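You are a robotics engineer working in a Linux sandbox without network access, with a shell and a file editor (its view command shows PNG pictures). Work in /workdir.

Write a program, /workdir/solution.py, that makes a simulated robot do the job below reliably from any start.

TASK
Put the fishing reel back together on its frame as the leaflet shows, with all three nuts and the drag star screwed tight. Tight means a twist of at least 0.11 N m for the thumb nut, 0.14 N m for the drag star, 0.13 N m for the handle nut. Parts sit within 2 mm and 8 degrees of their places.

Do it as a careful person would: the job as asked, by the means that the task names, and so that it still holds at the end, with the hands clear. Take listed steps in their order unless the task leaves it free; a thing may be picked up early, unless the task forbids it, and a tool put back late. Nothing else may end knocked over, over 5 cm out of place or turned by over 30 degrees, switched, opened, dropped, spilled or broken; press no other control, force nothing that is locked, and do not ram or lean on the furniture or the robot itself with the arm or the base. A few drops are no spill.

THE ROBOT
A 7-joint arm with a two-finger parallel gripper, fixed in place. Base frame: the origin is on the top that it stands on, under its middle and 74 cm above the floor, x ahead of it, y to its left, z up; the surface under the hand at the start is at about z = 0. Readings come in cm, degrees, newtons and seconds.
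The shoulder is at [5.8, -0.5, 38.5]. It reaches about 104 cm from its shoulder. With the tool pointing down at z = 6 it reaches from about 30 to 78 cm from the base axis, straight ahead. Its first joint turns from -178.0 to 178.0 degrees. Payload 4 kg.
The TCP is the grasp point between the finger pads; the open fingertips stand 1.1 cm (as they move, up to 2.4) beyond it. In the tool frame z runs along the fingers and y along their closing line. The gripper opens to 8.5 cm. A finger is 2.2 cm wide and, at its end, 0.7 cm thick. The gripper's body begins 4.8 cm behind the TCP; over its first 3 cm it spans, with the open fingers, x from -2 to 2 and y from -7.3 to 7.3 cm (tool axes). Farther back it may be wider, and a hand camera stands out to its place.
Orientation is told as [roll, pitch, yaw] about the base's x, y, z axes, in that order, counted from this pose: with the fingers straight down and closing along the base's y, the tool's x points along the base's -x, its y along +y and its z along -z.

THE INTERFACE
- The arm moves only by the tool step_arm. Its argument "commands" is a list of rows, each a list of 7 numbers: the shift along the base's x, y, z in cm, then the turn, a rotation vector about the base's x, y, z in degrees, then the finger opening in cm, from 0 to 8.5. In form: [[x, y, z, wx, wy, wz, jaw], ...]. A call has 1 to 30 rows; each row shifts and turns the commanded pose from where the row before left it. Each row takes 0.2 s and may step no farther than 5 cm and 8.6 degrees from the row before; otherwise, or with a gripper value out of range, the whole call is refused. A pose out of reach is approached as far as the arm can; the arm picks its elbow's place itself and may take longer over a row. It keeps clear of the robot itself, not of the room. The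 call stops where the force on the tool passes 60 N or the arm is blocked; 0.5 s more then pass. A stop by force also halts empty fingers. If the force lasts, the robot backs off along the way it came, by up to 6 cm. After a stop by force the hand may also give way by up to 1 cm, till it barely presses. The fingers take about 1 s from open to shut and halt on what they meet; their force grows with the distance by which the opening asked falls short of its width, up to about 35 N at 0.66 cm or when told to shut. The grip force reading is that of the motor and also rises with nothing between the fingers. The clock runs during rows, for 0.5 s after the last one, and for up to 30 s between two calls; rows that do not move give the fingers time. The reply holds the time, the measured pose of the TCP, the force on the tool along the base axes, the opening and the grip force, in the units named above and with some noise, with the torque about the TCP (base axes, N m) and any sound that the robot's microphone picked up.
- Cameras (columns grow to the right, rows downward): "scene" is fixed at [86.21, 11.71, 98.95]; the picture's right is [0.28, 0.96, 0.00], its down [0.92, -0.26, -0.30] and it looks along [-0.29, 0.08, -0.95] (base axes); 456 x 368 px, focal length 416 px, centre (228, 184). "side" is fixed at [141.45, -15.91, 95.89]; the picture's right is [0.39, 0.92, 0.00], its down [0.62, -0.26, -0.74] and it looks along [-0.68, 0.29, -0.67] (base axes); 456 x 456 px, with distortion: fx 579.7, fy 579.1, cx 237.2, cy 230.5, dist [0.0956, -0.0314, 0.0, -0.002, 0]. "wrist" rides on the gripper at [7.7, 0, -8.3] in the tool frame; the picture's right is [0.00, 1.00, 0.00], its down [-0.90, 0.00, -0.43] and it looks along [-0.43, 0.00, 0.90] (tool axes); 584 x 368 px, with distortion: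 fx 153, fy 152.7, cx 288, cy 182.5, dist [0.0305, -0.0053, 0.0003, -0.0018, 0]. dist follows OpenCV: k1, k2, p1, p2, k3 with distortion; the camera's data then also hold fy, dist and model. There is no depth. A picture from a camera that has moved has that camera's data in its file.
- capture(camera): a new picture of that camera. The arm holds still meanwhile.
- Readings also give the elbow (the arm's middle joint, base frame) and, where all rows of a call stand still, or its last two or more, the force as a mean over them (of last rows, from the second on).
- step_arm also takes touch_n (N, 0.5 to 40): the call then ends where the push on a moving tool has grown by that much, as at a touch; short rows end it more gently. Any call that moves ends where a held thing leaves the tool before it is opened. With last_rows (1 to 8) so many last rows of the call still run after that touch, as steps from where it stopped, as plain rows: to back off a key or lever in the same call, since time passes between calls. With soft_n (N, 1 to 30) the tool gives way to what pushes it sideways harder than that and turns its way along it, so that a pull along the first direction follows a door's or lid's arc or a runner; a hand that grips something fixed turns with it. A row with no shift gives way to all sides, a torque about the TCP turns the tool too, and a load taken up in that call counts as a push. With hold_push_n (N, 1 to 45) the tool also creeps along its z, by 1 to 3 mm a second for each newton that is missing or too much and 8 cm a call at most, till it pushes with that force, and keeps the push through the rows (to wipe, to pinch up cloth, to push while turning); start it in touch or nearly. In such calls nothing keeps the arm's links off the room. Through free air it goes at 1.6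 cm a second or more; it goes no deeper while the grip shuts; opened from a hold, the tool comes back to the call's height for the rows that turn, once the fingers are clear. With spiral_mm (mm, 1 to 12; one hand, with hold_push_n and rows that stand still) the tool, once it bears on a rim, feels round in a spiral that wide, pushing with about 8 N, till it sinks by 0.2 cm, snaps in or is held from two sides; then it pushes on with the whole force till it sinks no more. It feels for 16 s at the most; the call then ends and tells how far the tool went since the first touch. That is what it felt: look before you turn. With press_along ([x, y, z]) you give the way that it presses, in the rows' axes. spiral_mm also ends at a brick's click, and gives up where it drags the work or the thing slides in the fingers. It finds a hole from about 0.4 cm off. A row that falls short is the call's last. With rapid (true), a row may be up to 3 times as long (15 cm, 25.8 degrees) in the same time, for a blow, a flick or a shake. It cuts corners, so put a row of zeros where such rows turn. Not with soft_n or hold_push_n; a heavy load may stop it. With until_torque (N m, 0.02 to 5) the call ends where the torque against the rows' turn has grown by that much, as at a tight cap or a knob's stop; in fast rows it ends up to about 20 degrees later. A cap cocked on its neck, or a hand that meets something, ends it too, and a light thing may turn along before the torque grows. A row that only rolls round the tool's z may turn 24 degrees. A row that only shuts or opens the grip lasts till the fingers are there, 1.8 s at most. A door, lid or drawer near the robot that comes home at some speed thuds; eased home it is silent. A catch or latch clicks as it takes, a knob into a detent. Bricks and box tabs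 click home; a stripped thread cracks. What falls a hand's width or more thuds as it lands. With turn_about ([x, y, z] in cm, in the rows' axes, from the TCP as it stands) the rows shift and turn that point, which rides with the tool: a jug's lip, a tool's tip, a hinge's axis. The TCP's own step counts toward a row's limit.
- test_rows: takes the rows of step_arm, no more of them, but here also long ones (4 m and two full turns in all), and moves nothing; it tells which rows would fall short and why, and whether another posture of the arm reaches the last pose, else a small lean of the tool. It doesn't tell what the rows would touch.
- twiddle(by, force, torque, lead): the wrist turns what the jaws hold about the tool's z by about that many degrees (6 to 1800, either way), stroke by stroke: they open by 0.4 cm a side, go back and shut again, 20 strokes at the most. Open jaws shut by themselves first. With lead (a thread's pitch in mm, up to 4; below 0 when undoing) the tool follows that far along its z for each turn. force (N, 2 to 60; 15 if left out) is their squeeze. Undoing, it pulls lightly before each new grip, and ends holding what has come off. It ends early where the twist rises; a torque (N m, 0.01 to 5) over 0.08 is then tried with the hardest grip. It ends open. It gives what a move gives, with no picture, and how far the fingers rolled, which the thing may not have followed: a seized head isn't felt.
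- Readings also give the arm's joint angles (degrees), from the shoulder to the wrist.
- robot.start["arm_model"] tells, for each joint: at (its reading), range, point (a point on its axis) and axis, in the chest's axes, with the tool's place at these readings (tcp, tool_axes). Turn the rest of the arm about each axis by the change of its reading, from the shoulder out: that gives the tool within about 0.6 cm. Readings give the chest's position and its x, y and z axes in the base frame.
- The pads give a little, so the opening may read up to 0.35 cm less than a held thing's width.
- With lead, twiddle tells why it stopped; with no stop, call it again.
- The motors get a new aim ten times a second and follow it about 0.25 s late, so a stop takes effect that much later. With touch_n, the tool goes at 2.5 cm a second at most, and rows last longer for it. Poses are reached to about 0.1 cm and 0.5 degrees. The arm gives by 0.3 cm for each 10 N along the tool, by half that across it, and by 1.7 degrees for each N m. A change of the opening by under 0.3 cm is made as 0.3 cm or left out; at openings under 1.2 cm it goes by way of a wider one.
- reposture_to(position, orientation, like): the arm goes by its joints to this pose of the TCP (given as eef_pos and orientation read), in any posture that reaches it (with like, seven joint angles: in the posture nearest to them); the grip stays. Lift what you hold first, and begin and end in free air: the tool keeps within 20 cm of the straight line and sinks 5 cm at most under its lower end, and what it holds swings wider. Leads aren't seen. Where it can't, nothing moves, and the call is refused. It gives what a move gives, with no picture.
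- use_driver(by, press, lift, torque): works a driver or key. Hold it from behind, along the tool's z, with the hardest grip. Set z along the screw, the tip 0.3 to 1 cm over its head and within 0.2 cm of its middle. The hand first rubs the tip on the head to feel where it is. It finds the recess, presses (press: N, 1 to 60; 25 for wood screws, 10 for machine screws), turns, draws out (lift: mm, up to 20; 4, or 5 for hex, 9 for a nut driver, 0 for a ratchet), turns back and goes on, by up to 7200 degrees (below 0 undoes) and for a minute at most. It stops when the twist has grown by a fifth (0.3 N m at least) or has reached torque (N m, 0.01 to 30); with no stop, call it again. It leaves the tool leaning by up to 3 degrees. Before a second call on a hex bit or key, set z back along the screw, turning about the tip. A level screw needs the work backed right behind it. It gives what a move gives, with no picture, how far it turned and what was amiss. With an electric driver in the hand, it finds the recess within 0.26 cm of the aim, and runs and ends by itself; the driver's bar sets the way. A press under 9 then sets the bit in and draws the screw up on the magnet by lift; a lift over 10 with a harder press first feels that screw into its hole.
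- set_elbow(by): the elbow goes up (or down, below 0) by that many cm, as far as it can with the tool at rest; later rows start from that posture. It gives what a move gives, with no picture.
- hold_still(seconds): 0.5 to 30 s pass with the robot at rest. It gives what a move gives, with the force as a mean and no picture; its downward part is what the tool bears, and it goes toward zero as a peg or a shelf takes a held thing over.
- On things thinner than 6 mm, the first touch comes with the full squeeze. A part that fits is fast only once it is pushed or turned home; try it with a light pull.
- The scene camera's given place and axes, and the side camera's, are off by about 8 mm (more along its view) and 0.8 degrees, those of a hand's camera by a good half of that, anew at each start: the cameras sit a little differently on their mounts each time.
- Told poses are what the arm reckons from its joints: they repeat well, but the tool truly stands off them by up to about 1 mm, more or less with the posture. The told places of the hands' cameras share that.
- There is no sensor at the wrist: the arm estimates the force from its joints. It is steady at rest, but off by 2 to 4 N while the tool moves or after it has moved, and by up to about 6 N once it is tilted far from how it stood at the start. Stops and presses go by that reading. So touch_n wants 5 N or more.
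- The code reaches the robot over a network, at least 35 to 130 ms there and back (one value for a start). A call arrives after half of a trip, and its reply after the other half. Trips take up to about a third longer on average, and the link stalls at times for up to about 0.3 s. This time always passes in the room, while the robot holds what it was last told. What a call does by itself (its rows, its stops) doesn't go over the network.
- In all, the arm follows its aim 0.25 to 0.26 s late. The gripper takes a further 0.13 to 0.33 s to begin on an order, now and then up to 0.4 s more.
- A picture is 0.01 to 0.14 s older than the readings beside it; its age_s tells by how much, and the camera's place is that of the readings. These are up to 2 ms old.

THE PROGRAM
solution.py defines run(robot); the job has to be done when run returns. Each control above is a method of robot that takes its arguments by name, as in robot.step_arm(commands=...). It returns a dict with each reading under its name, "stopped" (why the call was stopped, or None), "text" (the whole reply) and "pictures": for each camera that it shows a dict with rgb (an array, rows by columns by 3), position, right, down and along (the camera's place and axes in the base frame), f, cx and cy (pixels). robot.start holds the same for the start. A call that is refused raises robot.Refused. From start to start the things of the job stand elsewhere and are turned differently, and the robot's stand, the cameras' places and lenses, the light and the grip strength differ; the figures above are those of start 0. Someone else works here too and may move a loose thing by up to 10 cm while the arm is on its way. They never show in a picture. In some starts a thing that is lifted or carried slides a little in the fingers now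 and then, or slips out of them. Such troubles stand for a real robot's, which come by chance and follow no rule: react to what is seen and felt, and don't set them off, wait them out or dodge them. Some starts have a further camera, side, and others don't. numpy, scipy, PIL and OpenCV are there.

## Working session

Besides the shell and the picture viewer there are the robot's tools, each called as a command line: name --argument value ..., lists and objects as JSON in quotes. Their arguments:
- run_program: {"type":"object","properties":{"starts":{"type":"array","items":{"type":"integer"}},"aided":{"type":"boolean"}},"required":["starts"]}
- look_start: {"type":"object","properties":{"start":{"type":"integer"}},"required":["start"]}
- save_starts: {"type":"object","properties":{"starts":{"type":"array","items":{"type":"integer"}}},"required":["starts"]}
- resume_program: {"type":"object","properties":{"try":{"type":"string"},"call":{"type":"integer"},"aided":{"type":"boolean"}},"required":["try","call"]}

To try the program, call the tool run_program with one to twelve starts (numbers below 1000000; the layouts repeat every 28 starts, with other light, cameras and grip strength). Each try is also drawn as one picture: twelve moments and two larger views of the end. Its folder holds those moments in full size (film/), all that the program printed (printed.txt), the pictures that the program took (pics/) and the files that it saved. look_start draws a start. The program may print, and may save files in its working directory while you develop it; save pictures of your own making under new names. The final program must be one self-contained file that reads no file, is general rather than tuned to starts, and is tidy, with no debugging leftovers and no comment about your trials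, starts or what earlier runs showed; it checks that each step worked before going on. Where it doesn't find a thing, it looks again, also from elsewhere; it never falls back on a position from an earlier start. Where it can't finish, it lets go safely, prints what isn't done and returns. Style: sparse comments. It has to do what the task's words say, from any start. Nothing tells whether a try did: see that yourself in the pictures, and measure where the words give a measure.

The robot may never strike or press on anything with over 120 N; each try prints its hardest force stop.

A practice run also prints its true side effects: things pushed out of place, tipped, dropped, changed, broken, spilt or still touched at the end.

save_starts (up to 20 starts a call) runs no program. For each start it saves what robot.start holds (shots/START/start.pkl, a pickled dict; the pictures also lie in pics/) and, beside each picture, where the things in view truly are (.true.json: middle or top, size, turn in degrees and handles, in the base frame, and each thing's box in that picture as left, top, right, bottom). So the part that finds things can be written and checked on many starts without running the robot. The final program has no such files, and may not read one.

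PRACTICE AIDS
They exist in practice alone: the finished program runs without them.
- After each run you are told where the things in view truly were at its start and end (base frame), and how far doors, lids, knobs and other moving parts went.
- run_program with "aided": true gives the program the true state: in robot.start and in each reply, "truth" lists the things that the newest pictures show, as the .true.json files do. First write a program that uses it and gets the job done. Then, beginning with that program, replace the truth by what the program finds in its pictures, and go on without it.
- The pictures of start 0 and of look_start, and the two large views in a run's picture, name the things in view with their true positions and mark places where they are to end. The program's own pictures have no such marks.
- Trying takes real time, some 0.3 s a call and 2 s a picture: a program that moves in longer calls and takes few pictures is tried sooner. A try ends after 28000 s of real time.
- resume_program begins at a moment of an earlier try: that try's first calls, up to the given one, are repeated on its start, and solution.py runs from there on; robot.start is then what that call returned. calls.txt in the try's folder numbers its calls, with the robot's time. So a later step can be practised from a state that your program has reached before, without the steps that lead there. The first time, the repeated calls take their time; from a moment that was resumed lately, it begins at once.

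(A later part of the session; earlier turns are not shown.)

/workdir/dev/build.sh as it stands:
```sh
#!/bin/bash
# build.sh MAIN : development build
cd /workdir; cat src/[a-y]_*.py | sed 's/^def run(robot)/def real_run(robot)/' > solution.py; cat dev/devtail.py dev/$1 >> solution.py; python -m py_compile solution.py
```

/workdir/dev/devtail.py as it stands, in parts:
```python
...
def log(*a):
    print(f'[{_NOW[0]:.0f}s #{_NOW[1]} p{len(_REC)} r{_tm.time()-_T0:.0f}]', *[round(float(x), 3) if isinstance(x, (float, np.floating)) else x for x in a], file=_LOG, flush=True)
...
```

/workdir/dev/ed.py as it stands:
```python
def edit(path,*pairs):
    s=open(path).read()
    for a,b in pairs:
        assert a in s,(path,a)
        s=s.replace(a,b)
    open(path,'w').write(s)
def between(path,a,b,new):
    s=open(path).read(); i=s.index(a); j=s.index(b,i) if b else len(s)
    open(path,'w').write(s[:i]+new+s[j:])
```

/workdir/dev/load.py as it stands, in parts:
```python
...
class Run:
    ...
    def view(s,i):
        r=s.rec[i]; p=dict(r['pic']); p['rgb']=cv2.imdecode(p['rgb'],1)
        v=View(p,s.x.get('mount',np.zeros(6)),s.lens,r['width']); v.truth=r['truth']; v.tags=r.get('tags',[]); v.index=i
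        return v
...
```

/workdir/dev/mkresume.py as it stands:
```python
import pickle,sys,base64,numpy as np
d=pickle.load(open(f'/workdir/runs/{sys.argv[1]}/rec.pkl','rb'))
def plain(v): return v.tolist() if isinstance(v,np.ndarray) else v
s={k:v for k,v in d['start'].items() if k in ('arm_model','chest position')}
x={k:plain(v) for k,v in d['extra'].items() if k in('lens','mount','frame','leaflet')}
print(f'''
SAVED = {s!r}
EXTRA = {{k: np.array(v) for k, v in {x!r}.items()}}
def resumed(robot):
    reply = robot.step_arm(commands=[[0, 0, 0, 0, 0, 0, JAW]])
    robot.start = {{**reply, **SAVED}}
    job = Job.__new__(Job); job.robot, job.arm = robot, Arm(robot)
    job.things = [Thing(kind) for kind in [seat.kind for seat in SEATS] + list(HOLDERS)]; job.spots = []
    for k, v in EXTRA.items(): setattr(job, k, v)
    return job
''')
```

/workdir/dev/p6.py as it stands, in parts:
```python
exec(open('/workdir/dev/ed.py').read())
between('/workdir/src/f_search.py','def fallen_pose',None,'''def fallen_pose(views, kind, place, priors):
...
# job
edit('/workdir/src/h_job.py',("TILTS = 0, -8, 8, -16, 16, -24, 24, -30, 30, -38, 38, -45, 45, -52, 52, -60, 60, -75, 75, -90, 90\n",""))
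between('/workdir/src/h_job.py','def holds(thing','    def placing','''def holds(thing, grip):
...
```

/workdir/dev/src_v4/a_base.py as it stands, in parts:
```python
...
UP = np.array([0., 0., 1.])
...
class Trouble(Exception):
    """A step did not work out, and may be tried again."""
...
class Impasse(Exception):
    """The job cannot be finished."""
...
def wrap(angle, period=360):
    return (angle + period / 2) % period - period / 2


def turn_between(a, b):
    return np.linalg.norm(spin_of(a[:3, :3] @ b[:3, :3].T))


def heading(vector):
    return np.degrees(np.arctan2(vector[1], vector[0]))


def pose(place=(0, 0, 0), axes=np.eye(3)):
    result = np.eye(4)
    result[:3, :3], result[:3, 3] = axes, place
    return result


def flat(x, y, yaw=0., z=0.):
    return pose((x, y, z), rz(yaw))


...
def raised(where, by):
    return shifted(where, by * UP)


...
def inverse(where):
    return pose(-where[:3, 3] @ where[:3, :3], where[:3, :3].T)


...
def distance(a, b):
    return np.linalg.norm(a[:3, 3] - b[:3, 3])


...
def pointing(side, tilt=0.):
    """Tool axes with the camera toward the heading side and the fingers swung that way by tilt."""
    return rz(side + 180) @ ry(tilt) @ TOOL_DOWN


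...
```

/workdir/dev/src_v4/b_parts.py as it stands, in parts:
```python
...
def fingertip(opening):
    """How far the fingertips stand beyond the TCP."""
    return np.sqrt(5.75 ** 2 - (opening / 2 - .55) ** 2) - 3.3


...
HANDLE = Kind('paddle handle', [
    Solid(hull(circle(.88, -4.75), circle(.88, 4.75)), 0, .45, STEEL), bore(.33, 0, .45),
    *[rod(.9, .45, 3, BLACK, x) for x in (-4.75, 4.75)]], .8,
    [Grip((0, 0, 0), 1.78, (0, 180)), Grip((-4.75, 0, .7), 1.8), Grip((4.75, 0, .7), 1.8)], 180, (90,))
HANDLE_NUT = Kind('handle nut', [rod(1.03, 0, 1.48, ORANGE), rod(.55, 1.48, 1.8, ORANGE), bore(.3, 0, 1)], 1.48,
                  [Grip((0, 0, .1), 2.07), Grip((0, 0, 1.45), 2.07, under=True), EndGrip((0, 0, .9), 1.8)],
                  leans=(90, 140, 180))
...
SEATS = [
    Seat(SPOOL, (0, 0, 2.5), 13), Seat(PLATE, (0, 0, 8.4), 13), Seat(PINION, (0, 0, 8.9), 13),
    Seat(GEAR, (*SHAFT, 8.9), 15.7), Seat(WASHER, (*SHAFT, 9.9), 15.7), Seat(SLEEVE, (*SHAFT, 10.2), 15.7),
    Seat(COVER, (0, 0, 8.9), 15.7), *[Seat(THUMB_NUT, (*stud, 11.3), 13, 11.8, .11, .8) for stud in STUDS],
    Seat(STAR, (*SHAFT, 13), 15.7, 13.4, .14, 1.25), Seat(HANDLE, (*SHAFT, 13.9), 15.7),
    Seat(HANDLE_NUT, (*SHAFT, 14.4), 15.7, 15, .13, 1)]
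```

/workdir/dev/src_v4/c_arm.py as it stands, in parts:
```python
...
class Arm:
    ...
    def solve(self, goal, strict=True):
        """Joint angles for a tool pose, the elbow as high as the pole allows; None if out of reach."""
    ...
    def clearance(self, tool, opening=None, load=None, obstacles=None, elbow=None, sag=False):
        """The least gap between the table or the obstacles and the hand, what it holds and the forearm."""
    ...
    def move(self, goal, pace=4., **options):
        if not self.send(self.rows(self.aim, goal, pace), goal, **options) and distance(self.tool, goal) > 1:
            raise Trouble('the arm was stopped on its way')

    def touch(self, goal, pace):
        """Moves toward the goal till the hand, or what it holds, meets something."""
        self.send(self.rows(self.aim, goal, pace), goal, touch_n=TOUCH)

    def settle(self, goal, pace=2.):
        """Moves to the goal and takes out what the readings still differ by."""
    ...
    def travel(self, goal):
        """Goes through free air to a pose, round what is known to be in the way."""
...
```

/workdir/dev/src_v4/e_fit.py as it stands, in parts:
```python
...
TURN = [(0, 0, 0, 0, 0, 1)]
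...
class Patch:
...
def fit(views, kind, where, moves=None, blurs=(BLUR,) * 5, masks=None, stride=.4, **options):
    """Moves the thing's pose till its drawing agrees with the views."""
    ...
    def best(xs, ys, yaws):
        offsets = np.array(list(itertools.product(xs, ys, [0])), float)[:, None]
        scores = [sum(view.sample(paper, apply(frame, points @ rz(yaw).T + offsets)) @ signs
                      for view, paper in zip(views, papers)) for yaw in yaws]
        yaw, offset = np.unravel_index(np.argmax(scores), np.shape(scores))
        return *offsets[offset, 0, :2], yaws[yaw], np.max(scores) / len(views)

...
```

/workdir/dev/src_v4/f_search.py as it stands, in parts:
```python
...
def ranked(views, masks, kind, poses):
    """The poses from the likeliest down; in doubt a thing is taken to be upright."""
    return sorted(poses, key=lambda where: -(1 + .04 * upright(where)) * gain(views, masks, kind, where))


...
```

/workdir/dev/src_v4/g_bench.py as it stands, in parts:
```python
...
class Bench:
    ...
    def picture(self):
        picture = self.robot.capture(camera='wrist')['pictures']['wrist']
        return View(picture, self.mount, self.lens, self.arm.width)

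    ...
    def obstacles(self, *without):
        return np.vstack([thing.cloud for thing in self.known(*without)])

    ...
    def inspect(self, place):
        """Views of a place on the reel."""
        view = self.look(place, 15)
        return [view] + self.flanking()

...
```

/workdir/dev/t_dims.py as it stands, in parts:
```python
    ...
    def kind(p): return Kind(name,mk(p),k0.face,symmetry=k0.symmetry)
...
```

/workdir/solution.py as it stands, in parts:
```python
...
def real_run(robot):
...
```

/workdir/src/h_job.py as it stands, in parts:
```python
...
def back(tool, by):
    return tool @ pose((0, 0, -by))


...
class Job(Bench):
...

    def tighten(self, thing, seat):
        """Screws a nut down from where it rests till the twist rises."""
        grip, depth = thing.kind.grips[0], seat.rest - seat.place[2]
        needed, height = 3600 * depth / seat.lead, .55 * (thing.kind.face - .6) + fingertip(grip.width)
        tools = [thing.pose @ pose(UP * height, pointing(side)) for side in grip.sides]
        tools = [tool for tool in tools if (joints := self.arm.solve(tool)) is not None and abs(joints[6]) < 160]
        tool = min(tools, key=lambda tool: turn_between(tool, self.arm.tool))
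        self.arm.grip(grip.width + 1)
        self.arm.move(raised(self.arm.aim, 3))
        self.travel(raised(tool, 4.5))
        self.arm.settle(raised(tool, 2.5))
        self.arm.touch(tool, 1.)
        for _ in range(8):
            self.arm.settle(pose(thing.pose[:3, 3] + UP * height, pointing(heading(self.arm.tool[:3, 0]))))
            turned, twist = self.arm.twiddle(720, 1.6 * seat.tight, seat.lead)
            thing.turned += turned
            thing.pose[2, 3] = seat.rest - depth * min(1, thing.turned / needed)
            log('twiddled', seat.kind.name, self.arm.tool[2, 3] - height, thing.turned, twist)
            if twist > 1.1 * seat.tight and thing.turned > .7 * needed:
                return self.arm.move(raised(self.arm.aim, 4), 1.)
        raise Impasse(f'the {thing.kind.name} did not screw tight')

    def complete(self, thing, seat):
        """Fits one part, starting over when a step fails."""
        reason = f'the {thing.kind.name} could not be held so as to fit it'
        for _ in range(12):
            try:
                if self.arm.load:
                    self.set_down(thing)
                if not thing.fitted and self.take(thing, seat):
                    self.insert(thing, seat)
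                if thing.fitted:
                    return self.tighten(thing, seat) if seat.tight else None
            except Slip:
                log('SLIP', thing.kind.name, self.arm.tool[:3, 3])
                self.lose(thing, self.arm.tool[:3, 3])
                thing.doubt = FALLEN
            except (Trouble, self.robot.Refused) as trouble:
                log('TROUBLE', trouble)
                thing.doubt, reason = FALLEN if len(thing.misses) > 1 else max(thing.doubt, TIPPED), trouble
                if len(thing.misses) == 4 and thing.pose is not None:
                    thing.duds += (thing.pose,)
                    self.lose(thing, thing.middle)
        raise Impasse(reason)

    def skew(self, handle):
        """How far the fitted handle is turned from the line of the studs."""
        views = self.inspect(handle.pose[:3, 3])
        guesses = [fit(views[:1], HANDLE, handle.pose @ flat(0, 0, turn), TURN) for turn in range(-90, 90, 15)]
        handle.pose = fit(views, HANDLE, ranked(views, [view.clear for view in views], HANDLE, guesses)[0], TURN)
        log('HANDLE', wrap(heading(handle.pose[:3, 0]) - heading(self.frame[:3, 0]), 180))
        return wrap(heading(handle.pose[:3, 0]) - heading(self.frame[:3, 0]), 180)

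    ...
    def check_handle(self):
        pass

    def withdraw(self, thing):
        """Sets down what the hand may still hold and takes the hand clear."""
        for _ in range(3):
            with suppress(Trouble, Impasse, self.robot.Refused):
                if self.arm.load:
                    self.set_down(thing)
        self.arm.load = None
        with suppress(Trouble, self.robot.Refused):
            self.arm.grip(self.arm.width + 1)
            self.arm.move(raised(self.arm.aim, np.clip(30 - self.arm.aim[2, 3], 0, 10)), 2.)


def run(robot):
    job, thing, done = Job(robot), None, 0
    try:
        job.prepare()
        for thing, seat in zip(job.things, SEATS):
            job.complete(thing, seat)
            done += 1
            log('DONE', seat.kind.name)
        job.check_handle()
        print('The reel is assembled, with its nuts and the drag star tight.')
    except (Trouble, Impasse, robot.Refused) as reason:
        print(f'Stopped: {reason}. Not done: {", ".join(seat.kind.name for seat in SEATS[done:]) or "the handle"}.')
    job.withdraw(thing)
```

resume_program --try "019_start110" --call 442 --aided true

```text
start 110: the program ran to its end; ended at 1458 s after 40 calls; force stops 0; side effects: none; picture: runs/023_start110/film.png
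truly, at the start (base frame, cm): line spool middle [64.1, 30.0, 4.1], turned -136.0 degrees; bridge plate middle [50.1, 29.8, 3.7], turned 134.0 degrees; pinion middle [66.0, 13.8, 0.7], turned 113.0 degrees; main gear middle [63.6, 2.1, 0.5], turned 62.0 degrees; drag washer middle [69.4, 34.3, 1.7], turned -139.0 degrees; drag sleeve middle [67.4, 18.2, 1.4], turned -128.0 degrees; side cover middle [31.8, -20.0, 1.9], turned 132.0 degrees; paddle handle middle [14.9, 6.1, 1.6], turned -50.0 degrees; thumb nut middle [43.3, 17.4, 0.8], turned 141.0 degrees; thumb nut middle [44.2, 11.9, 0.8], turned 23.0 degrees; drag star middle [45.3, -1.7, 0.5], turned 49.0 degrees; handle nut middle [59.6, 20.9, 0.9], turned -138.0 degrees
truly, at the end (base frame, cm): line spool middle [55.9, 7.7, 6.6], turned -136.0 degrees; bridge plate middle [55.6, 8.0, 12.1], turned -135.0 degrees; side cover middle [55.5, 8.0, 10.7], turned -134.0 degrees; paddle handle middle [54.0, 9.7, 15.5], turned -145.0 degrees; thumb nut middle [53.8, 4.8, 12.0], turned 133.0 degrees; thumb nut middle [58.8, 9.9, 12.0], turned -12.0 degrees; drag star middle [54.0, 9.7, 13.5], turned 59.0 degrees; handle nut middle [54.0, 9.7, 15.3], turned -177.0 degrees; spool block middle [75.0, 15.6, 0.7], turned -135.0 degrees; leaflet middle [81.9, -11.4, 13.3], turned -137.0 degrees; washer peg middle [69.4, 34.2, 1.1], turned -139.0 degrees
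```

```bash
cd /workdir; d=$(ls -d runs/* | tail -1); echo $d; grep -E ">>|Trace|Error|line " $d/log.txt | sed -E 's/^\[[^]]*\] >> //' | cut -c1-200
```

```text
runs/023_start110
handle nut open yaw 135.1 T 0.04 true -130.0 -144.0 59.0 None None None
handle nut 0.06 yaw 128.6 T 0.0 true -125.0 -144.0 60.0 2.0 2 the twist at the wrist rose to the torque asked for
handle nut 0.09 yaw 124.4 T 0.0 true -129.0 -144.0 60.0 2.0 2 the twist at the wrist rose to the torque asked for
handle nut 0.13 yaw 111.1 T 0.02 true -141.0 -144.0 60.0 2.0 2 the twist at the wrist rose to the torque asked for
handle nut 0.13 yaw 107.9 T 0.0 true -144.0 -144.0 60.0 2.0 2 the twist at the wrist rose to the torque asked for
handle nut 0.17 yaw 100.2 T -0.03 true -152.0 -144.0 60.0 2.0 2 the twist at the wrist rose to the torque asked for
handle nut 0.21 yaw 88.8 T -0.03 true -163.0 -144.0 59.0 2.0 2 the twist at the wrist rose to the torque asked for
handle nut 0.21 yaw 83.1 T -0.05 true -169.0 -144.0 59.0 2.0 2 the twist at the wrist rose to the torque asked for
handle nut 0.26 yaw 74.5 T -0.05 true -173.0 -144.0 60.0 1.0 2 the twist at the wrist rose to the torque asked for
handle nut 0.26 yaw 37.5 T -0.06 true -175.0 -144.0 59.0 59.0 2 the twist at the wrist rose to the torque asked for
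handle nut 0.32 yaw 8.1 T -0.08 true -176.0 -144.0 60.0 90.0 2 None
handle nut 0.4 yaw 38.3 T -0.11 true -176.0 -145.0 59.0 90.0 2 None
handle nut 0.5 yaw 8.3 T -0.08 true -177.0 -145.0 59.0 90.0 2 None
```

```bash
cd /workdir; for d in runs/019_start1*; do echo $d $(grep -h "gripped" -B1 $d/log.txt | grep -o " g [0-9.]*" | head -2); done
cat > dev/m_strip.py <<'E'

EXTRA = {}
def T(name, near):
    t = min((t for t in _TRUTH if t['name'] == name), key=lambda t: np.linalg.norm(np.subtract(t['centre'], near)), default=None)
    return t and t['yaw']
_tighten = Job.tighten
def tighten(job, thing, seat):
    arm = job.arm; real = arm.twiddle
    def read(what):
        r = arm.reply; job.picture(); p = thing.pose[:3, 3]
        log('>>', thing.kind.name, what, 'true', T(thing.kind.name, p), *([T('paddle handle', p), T('drag star', p)] if thing.kind is HANDLE_NUT else []), 'rolled', r.get('fingers rolled'), r.get('strokes'), (r['stopped'] or '')[-32:], [l for l in r['text'].split('\n') if 'sound' in l or 'heard' in l] or '')
    def twiddle(by, torque, lead):
        if thing.kind is HANDLE_NUT: read('before')
        turned, twist = real(by, torque, lead)
        if twist > 1.1 * seat.tight and thing.turned + turned > 700:
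            read(torque)
            for more in (.22, .28, .28, .35, .35, .5, .8):
                real(40, more, lead); read(more)
        return turned, twist
    arm.twiddle = twiddle
    try: _tighten(job, thing, seat)
    finally: arm.twiddle = real
Job.tighten = tighten
def dev_main(robot):
    real_run(robot)
E
dev/build.sh m_strip.py
```

```text
runs/019_start100 g 36.6 g 36.7
runs/019_start101 g 31.6 g 32.0
runs/019_start102 g 40.3 g 41.0
runs/019_start103 g 27.2 g 27.1
runs/019_start104 g 42.8 g 42.7
runs/019_start105 g 41.0 g 41.2
runs/019_start106 g 43.4 g 43.7
runs/019_start107 g 24.6 g 24.9
runs/019_start108 g 27.7 g 27.4
runs/019_start109 g 39.3 g 39.8
runs/019_start110 g 23.7 g 23.3
runs/019_start111 g 42.2 g 41.7
```

run_program --starts '[106,100,107,108]' --aided true

```text
start 106: the program ran to its end; ended at 1699 s after 495 calls; force stops 0; side effects: none; picture: runs/024_start106/film.png
truly, at the start (base frame, cm): line spool middle [1.2, 37.9, 4.1], turned 149.0 degrees; bridge plate middle [33.9, 16.0, 3.7], turned -50.0 degrees; pinion middle [36.5, 35.9, 0.7], turned -80.0 degrees; main gear middle [34.1, 30.0, 0.5], turned -78.0 degrees; drag washer middle [22.6, 25.2, 1.7], turned -29.0 degrees; drag sleeve middle [51.7, 9.4, 1.4], turned 80.0 degrees; side cover middle [69.9, 34.8, 1.9], turned 108.0 degrees; paddle handle middle [46.1, 42.9, 1.6], turned -17.0 degrees; thumb nut middle [49.5, 19.3, 0.8], turned 157.0 degrees; thumb nut middle [78.5, 37.5, 0.8], turned -104.0 degrees; drag star middle [62.4, 16.4, 0.5], turned 65.0 degrees; handle nut middle [46.7, 35.8, 0.9], turned -81.0 degrees
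truly, at the end (base frame, cm): line spool middle [45.0, 29.0, 6.6], turned 44.0 degrees; bridge plate middle [45.0, 28.7, 12.1], turned 0.0 degrees; pinion middle [44.9, 29.0, 9.6], turned -140.0 degrees; main gear middle [45.0, 26.3, 9.4], turned -161.0 degrees; drag washer middle [45.0, 26.4, 10.1], turned -30.0 degrees; drag sleeve middle [45.1, 26.3, 11.6], turned 99.0 degrees; side cover middle [45.0, 28.6, 10.7], turned 0.0 degrees; paddle handle middle [45.1, 26.4, 15.5], turned -1.0 degrees; thumb nut middle [41.5, 29.6, 12.0], turned 123.0 degrees; thumb nut middle [48.6, 29.6, 12.0], turned -121.0 degrees; drag star middle [45.0, 26.3, 13.5], turned 90.0 degrees; handle nut middle [45.0, 26.3, 15.3], turned -154.0 degrees; spool block middle [26.0, 37.0, 0.7], turned 0.0 degrees; washer peg middle [22.6, 25.2, 1.1], turned -29.0 degrees; leaflet middle [47.6, 60.7, 13.3], turned 8.0 degrees
The reel is assembled, with its nuts and the drag star tight.

start 100: the program ran to its end; ended at 1630 s after 456 calls; force stops 0; side effects: none; picture: runs/024_start100/film.png
truly, at the start (base frame, cm): line spool middle [44.9, 45.4, 4.1], turned -79.0 degrees; bridge plate middle [39.9, 9.4, 3.7], turned 141.0 degrees; pinion middle [20.6, 43.1, 0.7], turned -134.0 degrees; main gear middle [50.1, 21.0, 0.5], turned -94.0 degrees; drag washer middle [19.7, 31.7, 1.7], turned -36.0 degrees; drag sleeve middle [57.3, 22.2, 1.4], turned 104.0 degrees; side cover middle [57.6, 47.2, 1.9], turned 2.0 degrees; paddle handle middle [82.1, 21.8, 1.6], turned 155.0 degrees; thumb nut middle [38.8, 38.4, 0.8], turned -143.0 degrees; thumb nut middle [77.7, 39.4, 0.8], turned 72.0 degrees; drag star middle [69.4, 23.1, 0.5], turned -158.0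 degrees; handle nut middle [67.9, 57.0, 0.9], turned 22.0 degrees
truly, at the end (base frame, cm): line spool middle [50.0, 34.0, 6.6], turned -109.0 degrees; bridge plate middle [50.0, 33.6, 12.1], turned -1.0 degrees; pinion middle [50.0, 34.0, 9.6], turned -151.0 degrees; main gear middle [50.0, 31.3, 9.4], turned -35.0 degrees; drag washer middle [50.0, 31.2, 10.1], turned -49.0 degrees; drag sleeve middle [50.0, 31.3, 11.6], turned 97.0 degrees; side cover middle [50.0, 33.6, 10.7], turned 1.0 degrees; paddle handle middle [50.0, 31.3, 15.5], turned 179.0 degrees; thumb nut middle [46.5, 34.6, 12.0], turned 144.0 degrees; thumb nut middle [53.6, 34.6, 12.0], turned 31.0 degrees; drag star middle [49.9, 31.3, 13.5], turned -150.0 degrees; handle nut middle [49.9, 31.3, 15.3], turned -38.0 degrees; spool block middle [31.0, 42.0, 0.7], turned 0.0 degrees; leaflet middle [42.3, 67.5, 13.3], turned 2.0 degrees; washer peg middle [19.7, 31.7, 1.1], turned -36.0 degrees
The reel is assembled, with its nuts and the drag star tight.

start 107: the program ran to its end; ended at 1772 s after 508 calls; force stops 0; side effects: none; picture: runs/024_start107/film.png
truly, at the start (base frame, cm): line spool middle [67.0, -21.4, 4.1], turned 171.0 degrees; bridge plate middle [70.7, -36.7, 3.7], turned -37.0 degrees; pinion middle [64.7, -10.1, 0.7], turned -108.0 degrees; main gear middle [76.4, -10.0, 0.5], turned -25.0 degrees; drag washer middle [77.4, -29.5, 1.7], turned 158.0 degrees; drag sleeve middle [30.3, 2.3, 1.4], turned 17.0 degrees; side cover middle [63.1, 8.3, 1.9], turned 136.0 degrees; paddle handle middle [25.8, 14.1, 1.6], turned -10.0 degrees; thumb nut middle [57.9, -12.1, 0.8], turned 115.0 degrees; thumb nut middle [42.3, 30.5, 0.8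], turned 156.0 degrees; drag star middle [43.5, 21.6, 0.5], turned 19.0 degrees; handle nut middle [37.4, 0.2, 0.9], turned 119.0 degrees; leaflet middle [30.5, -25.6, 13.3], turned 138.0 degrees; spool block middle [58.0, -25.5, 0.7], turned 135.0 degrees
truly, at the end (base frame, cm): line spool middle [50.2, -6.3, 6.6], turned 156.0 degrees; bridge plate middle [50.5, -6.2, 12.1], turned 135.0 degrees; pinion middle [50.2, -6.4, 9.6], turned -22.0 degrees; main gear middle [52.2, -4.5, 9.4], turned 46.0 degrees; drag washer middle [52.2, -4.5, 10.1], turned -120.0 degrees; drag sleeve middle [52.1, -4.5, 11.6], turned 8.0 degrees; side cover middle [50.5, -6.2, 10.7], turned 135.0 degrees; paddle handle middle [52.1, -4.5, 15.5], turned -46.0 degrees; thumb nut middle [52.3, -9.3, 12.0], turned 80.0 degrees; thumb nut middle [47.3, -4.3, 12.0], turned 68.0 degrees; drag star middle [52.2, -4.5, 13.5], turned -15.0 degrees; handle nut middle [52.2, -4.5, 15.3], turned 106.0 degrees; spool block middle [58.0, -25.5, 0.7], turned 135.0 degrees; leaflet middle [30.5, -25.6, 13.3], turned 138.0 degrees
The reel is assembled, with its nuts and the drag star tight.

start 108: the program ran to its end; ended at 1682 s after 498 calls; force stops 0; side effects: none; picture: runs/024_start108/film.png
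truly, at the start (base frame, cm): line spool middle [52.5, 48.5, 4.1], turned -167.0 degrees; bridge plate middle [16.9, 22.6, 3.7], turned -15.0 degrees; pinion middle [36.2, 34.2, 0.7], turned -88.0 degrees; main gear middle [25.6, 63.8, 0.5], turned -130.0 degrees; drag washer middle [38.2, 59.2, 1.7], turned -107.0 degrees; drag sleeve middle [31.0, 13.5, 1.4], turned -165.0 degrees; side cover middle [45.1, 26.6, 1.9], turned 138.0 degrees; paddle handle middle [30.8, -6.3, 1.6], turned 104.0 degrees; thumb nut middle [14.3, 9.1, 0.8], turned -29.0 degrees; thumb nut middle [35.8, 0.1, 0.8], turned 120.0 degrees; drag star middle [17.2, -4.8, 0.5], turned 149.0 degrees; handle nut middle [20.3, 39.4, 0.9], turned -44.0 degrees
truly, at the end (base frame, cm): line spool middle [34.0, 25.0, 6.6], turned -136.0 degrees; bridge plate middle [33.6, 25.0, 12.1], turned -90.0 degrees; main gear middle [31.2, 25.0, 9.4], turned 144.0 degrees; drag washer middle [31.2, 25.0, 10.1], turned -135.0 degrees; drag sleeve middle [31.2, 25.0, 11.6], turned -143.0 degrees; side cover middle [33.7, 25.0, 10.7], turned -91.0 degrees; paddle handle middle [31.3, 25.0, 15.5], turned 91.0 degrees; thumb nut middle [34.6, 21.4, 12.0], turned -157.0 degrees; thumb nut middle [34.6, 28.5, 12.0], turned 146.0 degrees; drag star middle [31.2, 25.0, 13.5], turned -165.0 degrees; handle nut middle [31.2, 25.0, 15.3], turned -92.0 degrees; spool block middle [42.0, 44.0, 0.7], turned -90.0 degrees; leaflet middle [65.8, 18.1, 13.3], turned -89.0 degrees
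The reel is assembled, with its nuts and the drag star tight.
```

```bash
cd /workdir; for d in $(ls -d runs/* | tail -4); do echo $d; grep -E ">>|Trace|Error|line [0-9]" $d/log.txt | grep -v before | sed -E 's/^\[[^]]*\] >> //; s/rist rose to the torque asked for/ASKED/; s/ist rose to the torque asked for/ASKED/' | cut -c1-120; done
```

```text
runs/024_start100
thumb nut 0.176 true 156.0 rolled 8.0 2 ASKED 
thumb nut 0.22 true 151.0 rolled 2.0 2 ASKED 
thumb nut 0.28 true 148.0 rolled 40.0 1  
thumb nut 0.28 true 146.0 rolled 40.0 1  
thumb nut 0.35 true 145.0 rolled 40.0 1  
thumb nut 0.35 true 144.0 rolled 40.0 1  
thumb nut 0.5 true 144.0 rolled 40.0 1  
thumb nut 0.8 true 143.0 rolled 40.0 2  
thumb nut 0.176 true 59.0 rolled 681.0 6 ASKED 
thumb nut 0.22 true 40.0 rolled 17.0 2 ASKED 
thumb nut 0.28 true 32.0 rolled 40.0 2  
thumb nut 0.28 true 31.0 rolled 40.0 1  
thumb nut 0.35 true 31.0 rolled 40.0 2  
thumb nut 0.35 true 31.0 rolled 40.0 1  
thumb nut 0.5 true 31.0 rolled 40.0 1  
thumb nut 0.8 true 30.0 rolled 40.0 1  
drag star 0.224 true -147.0 rolled 332.0 4 ASKED 
drag star 0.22 true -149.0 rolled 2.0 2 ASKED 
drag star 0.28 true -149.0 rolled 0.0 2 ASKED 
drag star 0.28 true -149.0 rolled 1.0 2 ASKED 
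drag star 0.35 true -149.0 rolled 1.0 2 ASKED 
drag star 0.35 true -150.0 rolled 0.0 2 ASKED 
drag star 0.5 true -150.0 rolled 1.0 2 ASKED 
drag star 0.8 true -150.0 rolled 1.0 2 ASKED 
handle nut 0.208 true 4.0 180.0 -150.0 rolled 683.0 6 ASKED 
handle nut 0.22 true -7.0 180.0 -150.0 rolled 2.0 2 ASKED 
handle nut 0.28 true -18.0 180.0 -150.0 rolled 1.0 2 ASKED 
handle nut 0.28 true -23.0 180.0 -150.0 rolled 2.0 2 ASKED 
handle nut 0.35 true -29.0 180.0 -150.0 rolled 2.0 2 ASKED 
handle nut 0.35 true -36.0 180.0 -150.0 rolled 1.0 2 ASKED 
handle nut 0.5 true -38.0 180.0 -150.0 rolled 40.0 1  
handle nut 0.8 true -38.0 179.0 -150.0 rolled 40.0 1  
runs/024_start106
thumb nut 0.176 true 147.0 rolled 12.0 2 ASKED 
thumb nut 0.22 true 143.0 rolled 2.0 2 ASKED 
thumb nut 0.28 true 128.0 rolled 40.0 2  
thumb nut 0.28 true 127.0 rolled 1.0 2 ASKED 
thumb nut 0.35 true 126.0 rolled 40.0 1  
thumb nut 0.35 true 124.0 rolled 40.0 2  
thumb nut 0.5 true 123.0 rolled 40.0 1  
thumb nut 0.8 true 122.0 rolled 40.0 2  
thumb nut 0.176 true -105.0 rolled 11.0 2 ASKED 
thumb nut 0.22 true -108.0 rolled 2.0 2 ASKED 
thumb nut 0.28 true -117.0 rolled 40.0 2  
thumb nut 0.28 true -119.0 rolled 1.0 2 ASKED 
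thumb nut 0.35 true -120.0 rolled 40.0 2  
thumb nut 0.35 true -121.0 rolled 40.0 1  
thumb nut 0.5 true -121.0 rolled 40.0 1  
thumb nut 0.8 true -122.0 rolled 40.0 1  
drag star 0.224 true 93.0 rolled 342.0 4 ASKED 
drag star 0.22 true 91.0 rolled 2.0 2 ASKED 
drag star 0.28 true 90.0 rolled 1.0 2 ASKED 
drag star 0.28 true 90.0 rolled 0.0 2 ASKED 
drag star 0.35 true 90.0 rolled 1.0 2 ASKED 
drag star 0.35 true 91.0 rolled 1.0 2 ASKED 
drag star 0.5 true 90.0 rolled 1.0 2 ASKED 
drag star 0.8 true 90.0 rolled 1.0 2 ASKED 
handle nut 0.208 true -100.0 0.0 90.0 rolled 685.0 6 ASKED 
handle nut 0.22 true -112.0 0.0 90.0 rolled 2.0 2 ASKED 
handle nut 0.28 true -124.0 0.0 90.0 rolled 1.0 2 ASKED 
handle nut 0.28 true -128.0 0.0 90.0 rolled 1.0 2 ASKED 
handle nut 0.35 true -135.0 0.0 90.0 rolled 1.0 2 ASKED 
handle nut 0.35 true -142.0 0.0 90.0 rolled 1.0 2 ASKED 
handle nut 0.5 true -152.0 -1.0 90.0 rolled 40.0 1  
handle nut 0.8 true -154.0 -1.0 90.0 rolled 40.0 1  
runs/024_start107
thumb nut 0.176 true 88.0 rolled 2.0 2 ASKED 
thumb nut 0.22 true 83.0 rolled 2.0 2 ASKED 
thumb nut 0.28 true 82.0 rolled 40.0 1  
thumb nut 0.28 true 81.0 rolled 40.0 1  
thumb nut 0.35 true 81.0 rolled 40.0 1  
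thumb nut 0.35 true 81.0 rolled 40.0 2  
thumb nut 0.5 true 80.0 rolled 40.0 1  
thumb nut 0.8 true 80.0 rolled 40.0 1  
thumb nut 0.176 true 70.0 rolled 224.0 5 ASKED 
thumb nut 0.22 true 69.0 rolled 40.0 2  
thumb nut 0.28 true 69.0 rolled 40.0 1  
thumb nut 0.28 true 69.0 rolled 40.0 1  
thumb nut 0.35 true 68.0 rolled 40.0 1  
thumb nut 0.35 true 68.0 rolled 40.0 2  
thumb nut 0.5 true 68.0 rolled 40.0 1  
thumb nut 0.8 true 68.0 rolled 40.0 1  
drag star 0.224 true -13.0 rolled 341.0 4 ASKED 
drag star 0.22 true -15.0 rolled 2.0 2 ASKED 
drag star 0.28 true -15.0 rolled 0.0 2 ASKED 
drag star 0.28 true -15.0 rolled 1.0 2 ASKED 
drag star 0.35 true -15.0 rolled 1.0 2 ASKED 
drag star 0.35 true -15.0 rolled 1.0 2 ASKED 
drag star 0.5 true -15.0 rolled 1.0 2 ASKED 
drag star 0.8 true -15.0 rolled 40.0 1  
handle nut 0.208 true 121.0 -45.0 -15.0 rolled 689.0 7 ASKED 
handle nut 0.22 true 115.0 -45.0 -15.0 rolled 2.0 2 ASKED 
handle nut 0.28 true 109.0 -45.0 -15.0 rolled 40.0 2  
handle nut 0.28 true 108.0 -46.0 -15.0 rolled 40.0 1  
handle nut 0.35 true 108.0 -46.0 -15.0 rolled 40.0 2  
handle nut 0.35 true 107.0 -46.0 -15.0 rolled 40.0 1  
handle nut 0.5 true 107.0 -46.0 -15.0 rolled 40.0 1  
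handle nut 0.8 true 106.0 -46.0 -15.0 rolled 40.0 1  
runs/024_start108
thumb nut 0.176 true 155.0 rolled 2.0 2 ASKED 
thumb nut 0.22 true 152.0 rolled 40.0 1  
thumb nut 0.28 true 150.0 rolled 40.0 1  
thumb nut 0.28 true 149.0 rolled 40.0 1  
thumb nut 0.35 true 148.0 rolled 40.0 1  
thumb nut 0.35 true 147.0 rolled 40.0 2  
thumb nut 0.5 true 147.0 rolled 40.0 1  
thumb nut 0.8 true 146.0 rolled 40.0 1  
thumb nut 0.176 true -149.0 rolled 17.0 2 ASKED 
thumb nut 0.22 true -155.0 rolled 40.0 1  
thumb nut 0.28 true -156.0 rolled 40.0 2  
thumb nut 0.28 true -156.0 rolled 40.0 1  
thumb nut 0.35 true -156.0 rolled 40.0 1  
thumb nut 0.35 true -157.0 rolled 40.0 2  
thumb nut 0.5 true -157.0 rolled 40.0 1  
thumb nut 0.8 true -157.0 rolled 40.0 1  
drag star 0.224 true -164.0 rolled 340.0 4 ASKED 
drag star 0.22 true -165.0 rolled 1.0 2 ASKED 
drag star 0.28 true -165.0 rolled 1.0 2 ASKED 
drag star 0.28 true -165.0 rolled 0.0 2 ASKED 
drag star 0.35 true -165.0 rolled 1.0 2 ASKED 
drag star 0.35 true -165.0 rolled 0.0 2 ASKED 
drag star 0.5 true -165.0 rolled 1.0 2 ASKED 
drag star 0.8 true -165.0 rolled 40.0 1  
handle nut 0.208 true -70.0 92.0 -165.0 rolled 687.0 6 ASKED 
handle nut 0.22 true -83.0 92.0 -165.0 rolled 2.0 2 ASKED 
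handle nut 0.28 true -90.0 91.0 -165.0 rolled 40.0 2  
handle nut 0.28 true -91.0 91.0 -165.0 rolled 40.0 2  
handle nut 0.35 true -91.0 91.0 -165.0 rolled 40.0 2  
handle nut 0.35 true -92.0 91.0 -165.0 rolled 40.0 1  
handle nut 0.5 true -92.0 91.0 -165.0 rolled 40.0 1  
handle nut 0.8 true -92.0 91.0 -165.0 rolled 40.0 2  
```

```bash
cd /workdir; python - <<'E'
exec(open('/workdir/dev/ed.py').read())
H='/workdir/src/h_job.py'
between(H,'    def tighten(self, thing, seat):','    def complete','''    def straddle(self, thing, tools):
        """Comes down with open fingers round a part on the reel, in the pose that the arm reaches best."""
        opening, others = thing.kind.grips[0].width + 1, self.obstacles()
        tools = [tool for tool in tools if (joints := self.arm.solve(tool)) is not None and abs(joints[6]) < 160]
        if not tools:
            raise Trouble(f'the hand cannot reach the {thing.kind.name}')
        tool = min(tools, key=lambda tool: turn_between(tool, self.arm.tool)
                   + 360 * (self.arm.clearance(tool, opening, obstacles=others) < .1))
        self.arm.grip(opening)
        self.arm.move(raised(self.arm.aim, 3))
        self.travel(raised(tool, 4.5))
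        self.arm.settle(raised(tool, 2.5))
        self.arm.touch(tool, 1.)

    def screw(self, nut, seat, by, torque):
        """Turns a nut on its thread, and tells the twist at which the fingers stopped."""
        grip = nut.kind.grips[0]
        place = nut.pose[:3, 3] + UP * (.55 * (nut.kind.face - .6) + fingertip(grip.width))
        if distance(self.arm.tool, pose(place)) > .6:
            self.straddle(nut, [pose(place, pointing(heading(nut.pose[:3, 0]) + side)) for side in grip.sides])
        self.arm.settle(pose(place, pointing(heading(self.arm.tool[:3, 0]))))
        turned, twist = self.arm.twiddle(by, torque, np.sign(by) * seat.lead)
        nut.turned += np.copysign(turned, by)
        nut.pose[2, 3] = max(seat.place[2], seat.rest - nut.turned * seat.lead / 3600)
        log('twiddled', seat.kind.name, nut.pose[2, 3], nut.turned, twist)
        return twist

    def screw_down(self, nut, seat):
        for _ in range(8):
            twist = self.screw(nut, seat, 720, 1.6 * seat.tight)
            if twist > 1.1 * seat.tight and nut.pose[2, 3] < .3 * seat.rest + .7 * seat.place[2]:
                return
        raise Impasse(f'the {nut.kind.name} did not screw tight')

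    def skew(self):
        """How far the fitted handle is turned from the line of the studs."""
        handle = next(thing for thing in self.things if thing.kind is HANDLE)
        views = self.inspect(handle.pose[:3, 3])
        guesses = [fit(views[:1], HANDLE, handle.pose @ flat(0, 0, turn), TURN) for turn in range(-90, 90, 15)]
        handle.pose = fit(views, HANDLE, ranked(views, [view.clear for view in views], HANDLE, guesses)[0], TURN)
        log('HANDLE', wrap(heading(handle.pose[:3, 0]) - heading(self.frame[:3, 0]), 180))
        return wrap(heading(handle.pose[:3, 0]) - heading(self.frame[:3, 0]), 180)

    def crank(self, by):
        """Turns the fitted handle by one of its knobs."""
        handle = next(thing for thing in self.things if thing.kind is HANDLE)
        self.straddle(handle, [handle.pose @ pose(knob.place + UP * fingertip(knob.width), pointing(side))
                               for knob in HANDLE.grips[1:] for side in (0, 180)])
        hold, steps = inverse(handle.pose) @ self.arm.aim, 1 + int(abs(by) / 8)
        self.arm.grip(0)
        for _ in range(steps):
            handle.pose = handle.pose @ flat(0, 0, by / steps)
            self.arm.touch(handle.pose @ hold, .4)
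        self.arm.grip(self.arm.width + 1)

    def tighten(self, nut, seat):
        """Screws a nut down and nips it up. If it drags the handle round, it is slackened and the handle turned back."""
        self.screw_down(nut, seat)
        allowance = 0.
        for _ in range(4 * (nut.kind is HANDLE_NUT)):
            skew = self.skew()
            if abs(skew) < 5:
                break
            allowance = np.clip(allowance - skew / 2, 0, 15)
            self.screw(nut, seat, -240, 4 * seat.tight)
            self.crank(allowance - skew)
            self.screw_down(nut, seat)
        for _ in range(3):
            self.screw(nut, seat, 40, 2.5 * seat.tight)
        self.arm.move(raised(self.arm.aim, 4), 1.)

''')
between(H,'    def skew(self, handle):','    def withdraw','')
edit(H,("        job.check_handle()\n","        if abs(job.skew()) > 8:\n            raise Impasse('the handle does not lie along the frame')\n"))
E
python dev/mkresume.py 019_start110 > dev/m_crank.py; cat >> dev/m_crank.py <<'E'
JAW = 3.1
def T(name):
    t = [t for t in _TRUTH if t['name'] == name][0]
    return t['centre'][2], t['yaw']
def dev_main(robot):
    job = resumed(robot)
    for thing, seat in zip(job.things, SEATS):
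        thing.pose, thing.fitted = job.frame @ pose(seat.place), True
    handle, nut = job.things[10:12]; nut.turned = 2120
    real = job.skew
    def skew():
        e = real(); log('>>', e, T('paddle handle'), T('handle nut'), T('drag star'), heading(job.frame[:3, 0])); return e
    job.skew = skew
    down = job.screw_down
    def first(*a): job.screw_down = down
    job.screw_down = first
    job.tighten(nut, SEATS[-1]); skew()
    log('>> second test'); job.screw(nut, SEATS[-1], -240, .52); skew(); job.crank(50); skew()
    job.tighten(nut, SEATS[-1]); skew()
    job.withdraw(nut)
E
dev/build.sh m_crank.py
```

```text
(no output)
```

resume_program --try "019_start110" --call 442 --aided true

```text
start 110: the program ran to its end; ended at 2064 s after 356 calls; force stops 0; side effects: none; picture: runs/025_start110/film.png
truly, at the start (base frame, cm): line spool middle [64.1, 30.0, 4.1], turned -136.0 degrees; bridge plate middle [50.1, 29.8, 3.7], turned 134.0 degrees; pinion middle [66.0, 13.8, 0.7], turned 113.0 degrees; main gear middle [63.6, 2.1, 0.5], turned 62.0 degrees; drag washer middle [69.4, 34.3, 1.7], turned -139.0 degrees; drag sleeve middle [67.4, 18.2, 1.4], turned -128.0 degrees; side cover middle [31.8, -20.0, 1.9], turned 132.0 degrees; paddle handle middle [14.9, 6.1, 1.6], turned -50.0 degrees; thumb nut middle [43.3, 17.4, 0.8], turned 141.0 degrees; thumb nut middle [44.2, 11.9, 0.8], turned 23.0 degrees; drag star middle [45.3, -1.7, 0.5], turned 49.0 degrees; handle nut middle [59.6, 20.9, 0.9], turned -138.0 degrees
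truly, at the end (base frame, cm): line spool middle [55.9, 7.7, 6.6], turned -136.0 degrees; bridge plate middle [55.6, 8.0, 12.1], turned -135.0 degrees; side cover middle [55.5, 8.0, 10.7], turned -134.0 degrees; paddle handle middle [54.0, 9.7, 15.5], turned -136.0 degrees; thumb nut middle [53.8, 4.8, 12.0], turned 133.0 degrees; thumb nut middle [58.8, 9.9, 12.0], turned -12.0 degrees; drag star middle [54.0, 9.7, 13.5], turned 59.0 degrees; handle nut middle [54.0, 9.7, 15.3], turned -173.0 degrees; washer peg middle [69.4, 34.2, 1.1], turned -139.0 degrees; spool block middle [75.0, 15.6, 0.7], turned -135.0 degrees
```

```bash
cd /workdir; d=$(ls -d runs/* | tail -1); echo $d; grep -E ">>|Trace|Error|line [0-9]|twid " $d/log.txt | sed -E "s/^\[[^]]*\] //; s/ p \[.*'fingers/ fingers/" | cut -c1-200
```

```text
runs/025_start110
>> -8.98 (15.5, -144.0) (15.3, -130.0) (13.5, 59.0) -135.005
   . twid 0 {'by': -240, 'torque': 0.52, 'lead': np.int64(-1)} fingers rolled: -240.0', 'strokes: 3']
   . twid 0 {'by': 720, 'torque': 0.20800000000000002, 'lead': np.int64(1)} fingers rolled: 253.0', 'strokes: 4', 'stopped: the twist at the wrist rose to the torque asked for']
>> -13.416 (15.5, -149.0) (15.3, -163.0) (13.5, 60.0) -135.005
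   . twid 0 {'by': -240, 'torque': 0.52, 'lead': np.int64(-1)} fingers rolled: -240.0', 'strokes: 3']
   . twid 0 {'by': 720, 'torque': 0.20800000000000002, 'lead': np.int64(1)} fingers rolled: 243.0', 'strokes: 3', 'stopped: the twist at the wrist rose to the torque asked for']
>> 10.675 (15.5, -124.0) (15.3, -162.0) (13.5, 60.0) -135.005
   . twid 0 {'by': -240, 'torque': 0.52, 'lead': np.int64(-1)} fingers rolled: -240.0', 'strokes: 3']
   . twid 0 {'by': 720, 'torque': 0.20800000000000002, 'lead': np.int64(1)} fingers rolled: 223.0', 'strokes: 3', 'stopped: the twist at the wrist rose to the torque asked for']
>> 5.638 (15.5, -129.0) (15.3, -160.0) (13.5, 60.0) -135.005
   . twid 0 {'by': -240, 'torque': 0.52, 'lead': np.int64(-1)} fingers rolled: -240.0', 'strokes: 3']
   . twid 0 {'by': 720, 'torque': 0.20800000000000002, 'lead': np.int64(1)} fingers rolled: 223.0', 'strokes: 3', 'stopped: the twist at the wrist rose to the torque asked for']
   . twid 0 {'by': 40, 'torque': 0.325, 'lead': np.int64(1)} fingers rolled: 40.0', 'strokes: 2']
   . twid 0 {'by': 40, 'torque': 0.325, 'lead': np.int64(1)} fingers rolled: 40.0', 'strokes: 1']
   . twid 0 {'by': 40, 'torque': 0.325, 'lead': np.int64(1)} fingers rolled: 40.0', 'strokes: 1']
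>> 2.088 (15.5, -132.0) (15.3, -174.0) (13.5, 59.0) -135.005
>> second test
   . twid 0 {'by': -240, 'torque': 0.52, 'lead': np.int64(-1)} fingers rolled: -240.0', 'strokes: 3']
>> 2.565 (15.5, -132.0) (15.4, 42.0) (13.5, 59.0) -135.005
>> 53.031 (15.5, -82.0) (15.4, 42.0) (13.5, 59.0) -135.005
   . twid 0 {'by': 720, 'torque': 0.20800000000000002, 'lead': np.int64(1)} fingers rolled: 223.0', 'strokes: 4', 'stopped: the twist at the wrist rose to the torque asked for']
>> 52.821 (15.5, -82.0) (15.3, -172.0) (13.5, 59.0) -135.005
   . twid 0 {'by': -240, 'torque': 0.52, 'lead': np.int64(-1)} fingers rolled: -240.0', 'strokes: 3']
   . twid 0 {'by': 720, 'torque': 0.20800000000000002, 'lead': np.int64(1)} fingers rolled: 197.0', 'strokes: 3', 'stopped: the twist at the wrist rose to the torque asked for']
>> 34.642 (15.5, -101.0) (15.3, -160.0) (13.5, 60.0) -135.005
   . twid 0 {'by': -240, 'torque': 0.52, 'lead': np.int64(-1)} fingers rolled: -240.0', 'strokes: 3']
   . twid 0 {'by': 720, 'torque': 0.20800000000000002, 'lead': np.int64(1)} fingers rolled: 223.0', 'strokes: 3', 'stopped: the twist at the wrist rose to the torque asked for']
>> -0.385 (15.5, -135.0) (15.3, -159.0) (13.5, 60.0) -135.005
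   . twid 0 {'by': 40, 'torque': 0.325, 'lead': np.int64(1)} fingers rolled: 40.0', 'strokes: 1']
   . twid 0 {'by': 40, 'torque': 0.325, 'lead': np.int64(1)} fingers rolled: 40.0', 'strokes: 1']
   . twid 0 {'by': 40, 'torque': 0.325, 'lead': np.int64(1)} fingers rolled: 40.0', 'strokes: 1']
>> -0.892 (15.5, -136.0) (15.3, -173.0) (13.5, 59.0) -135.005
```

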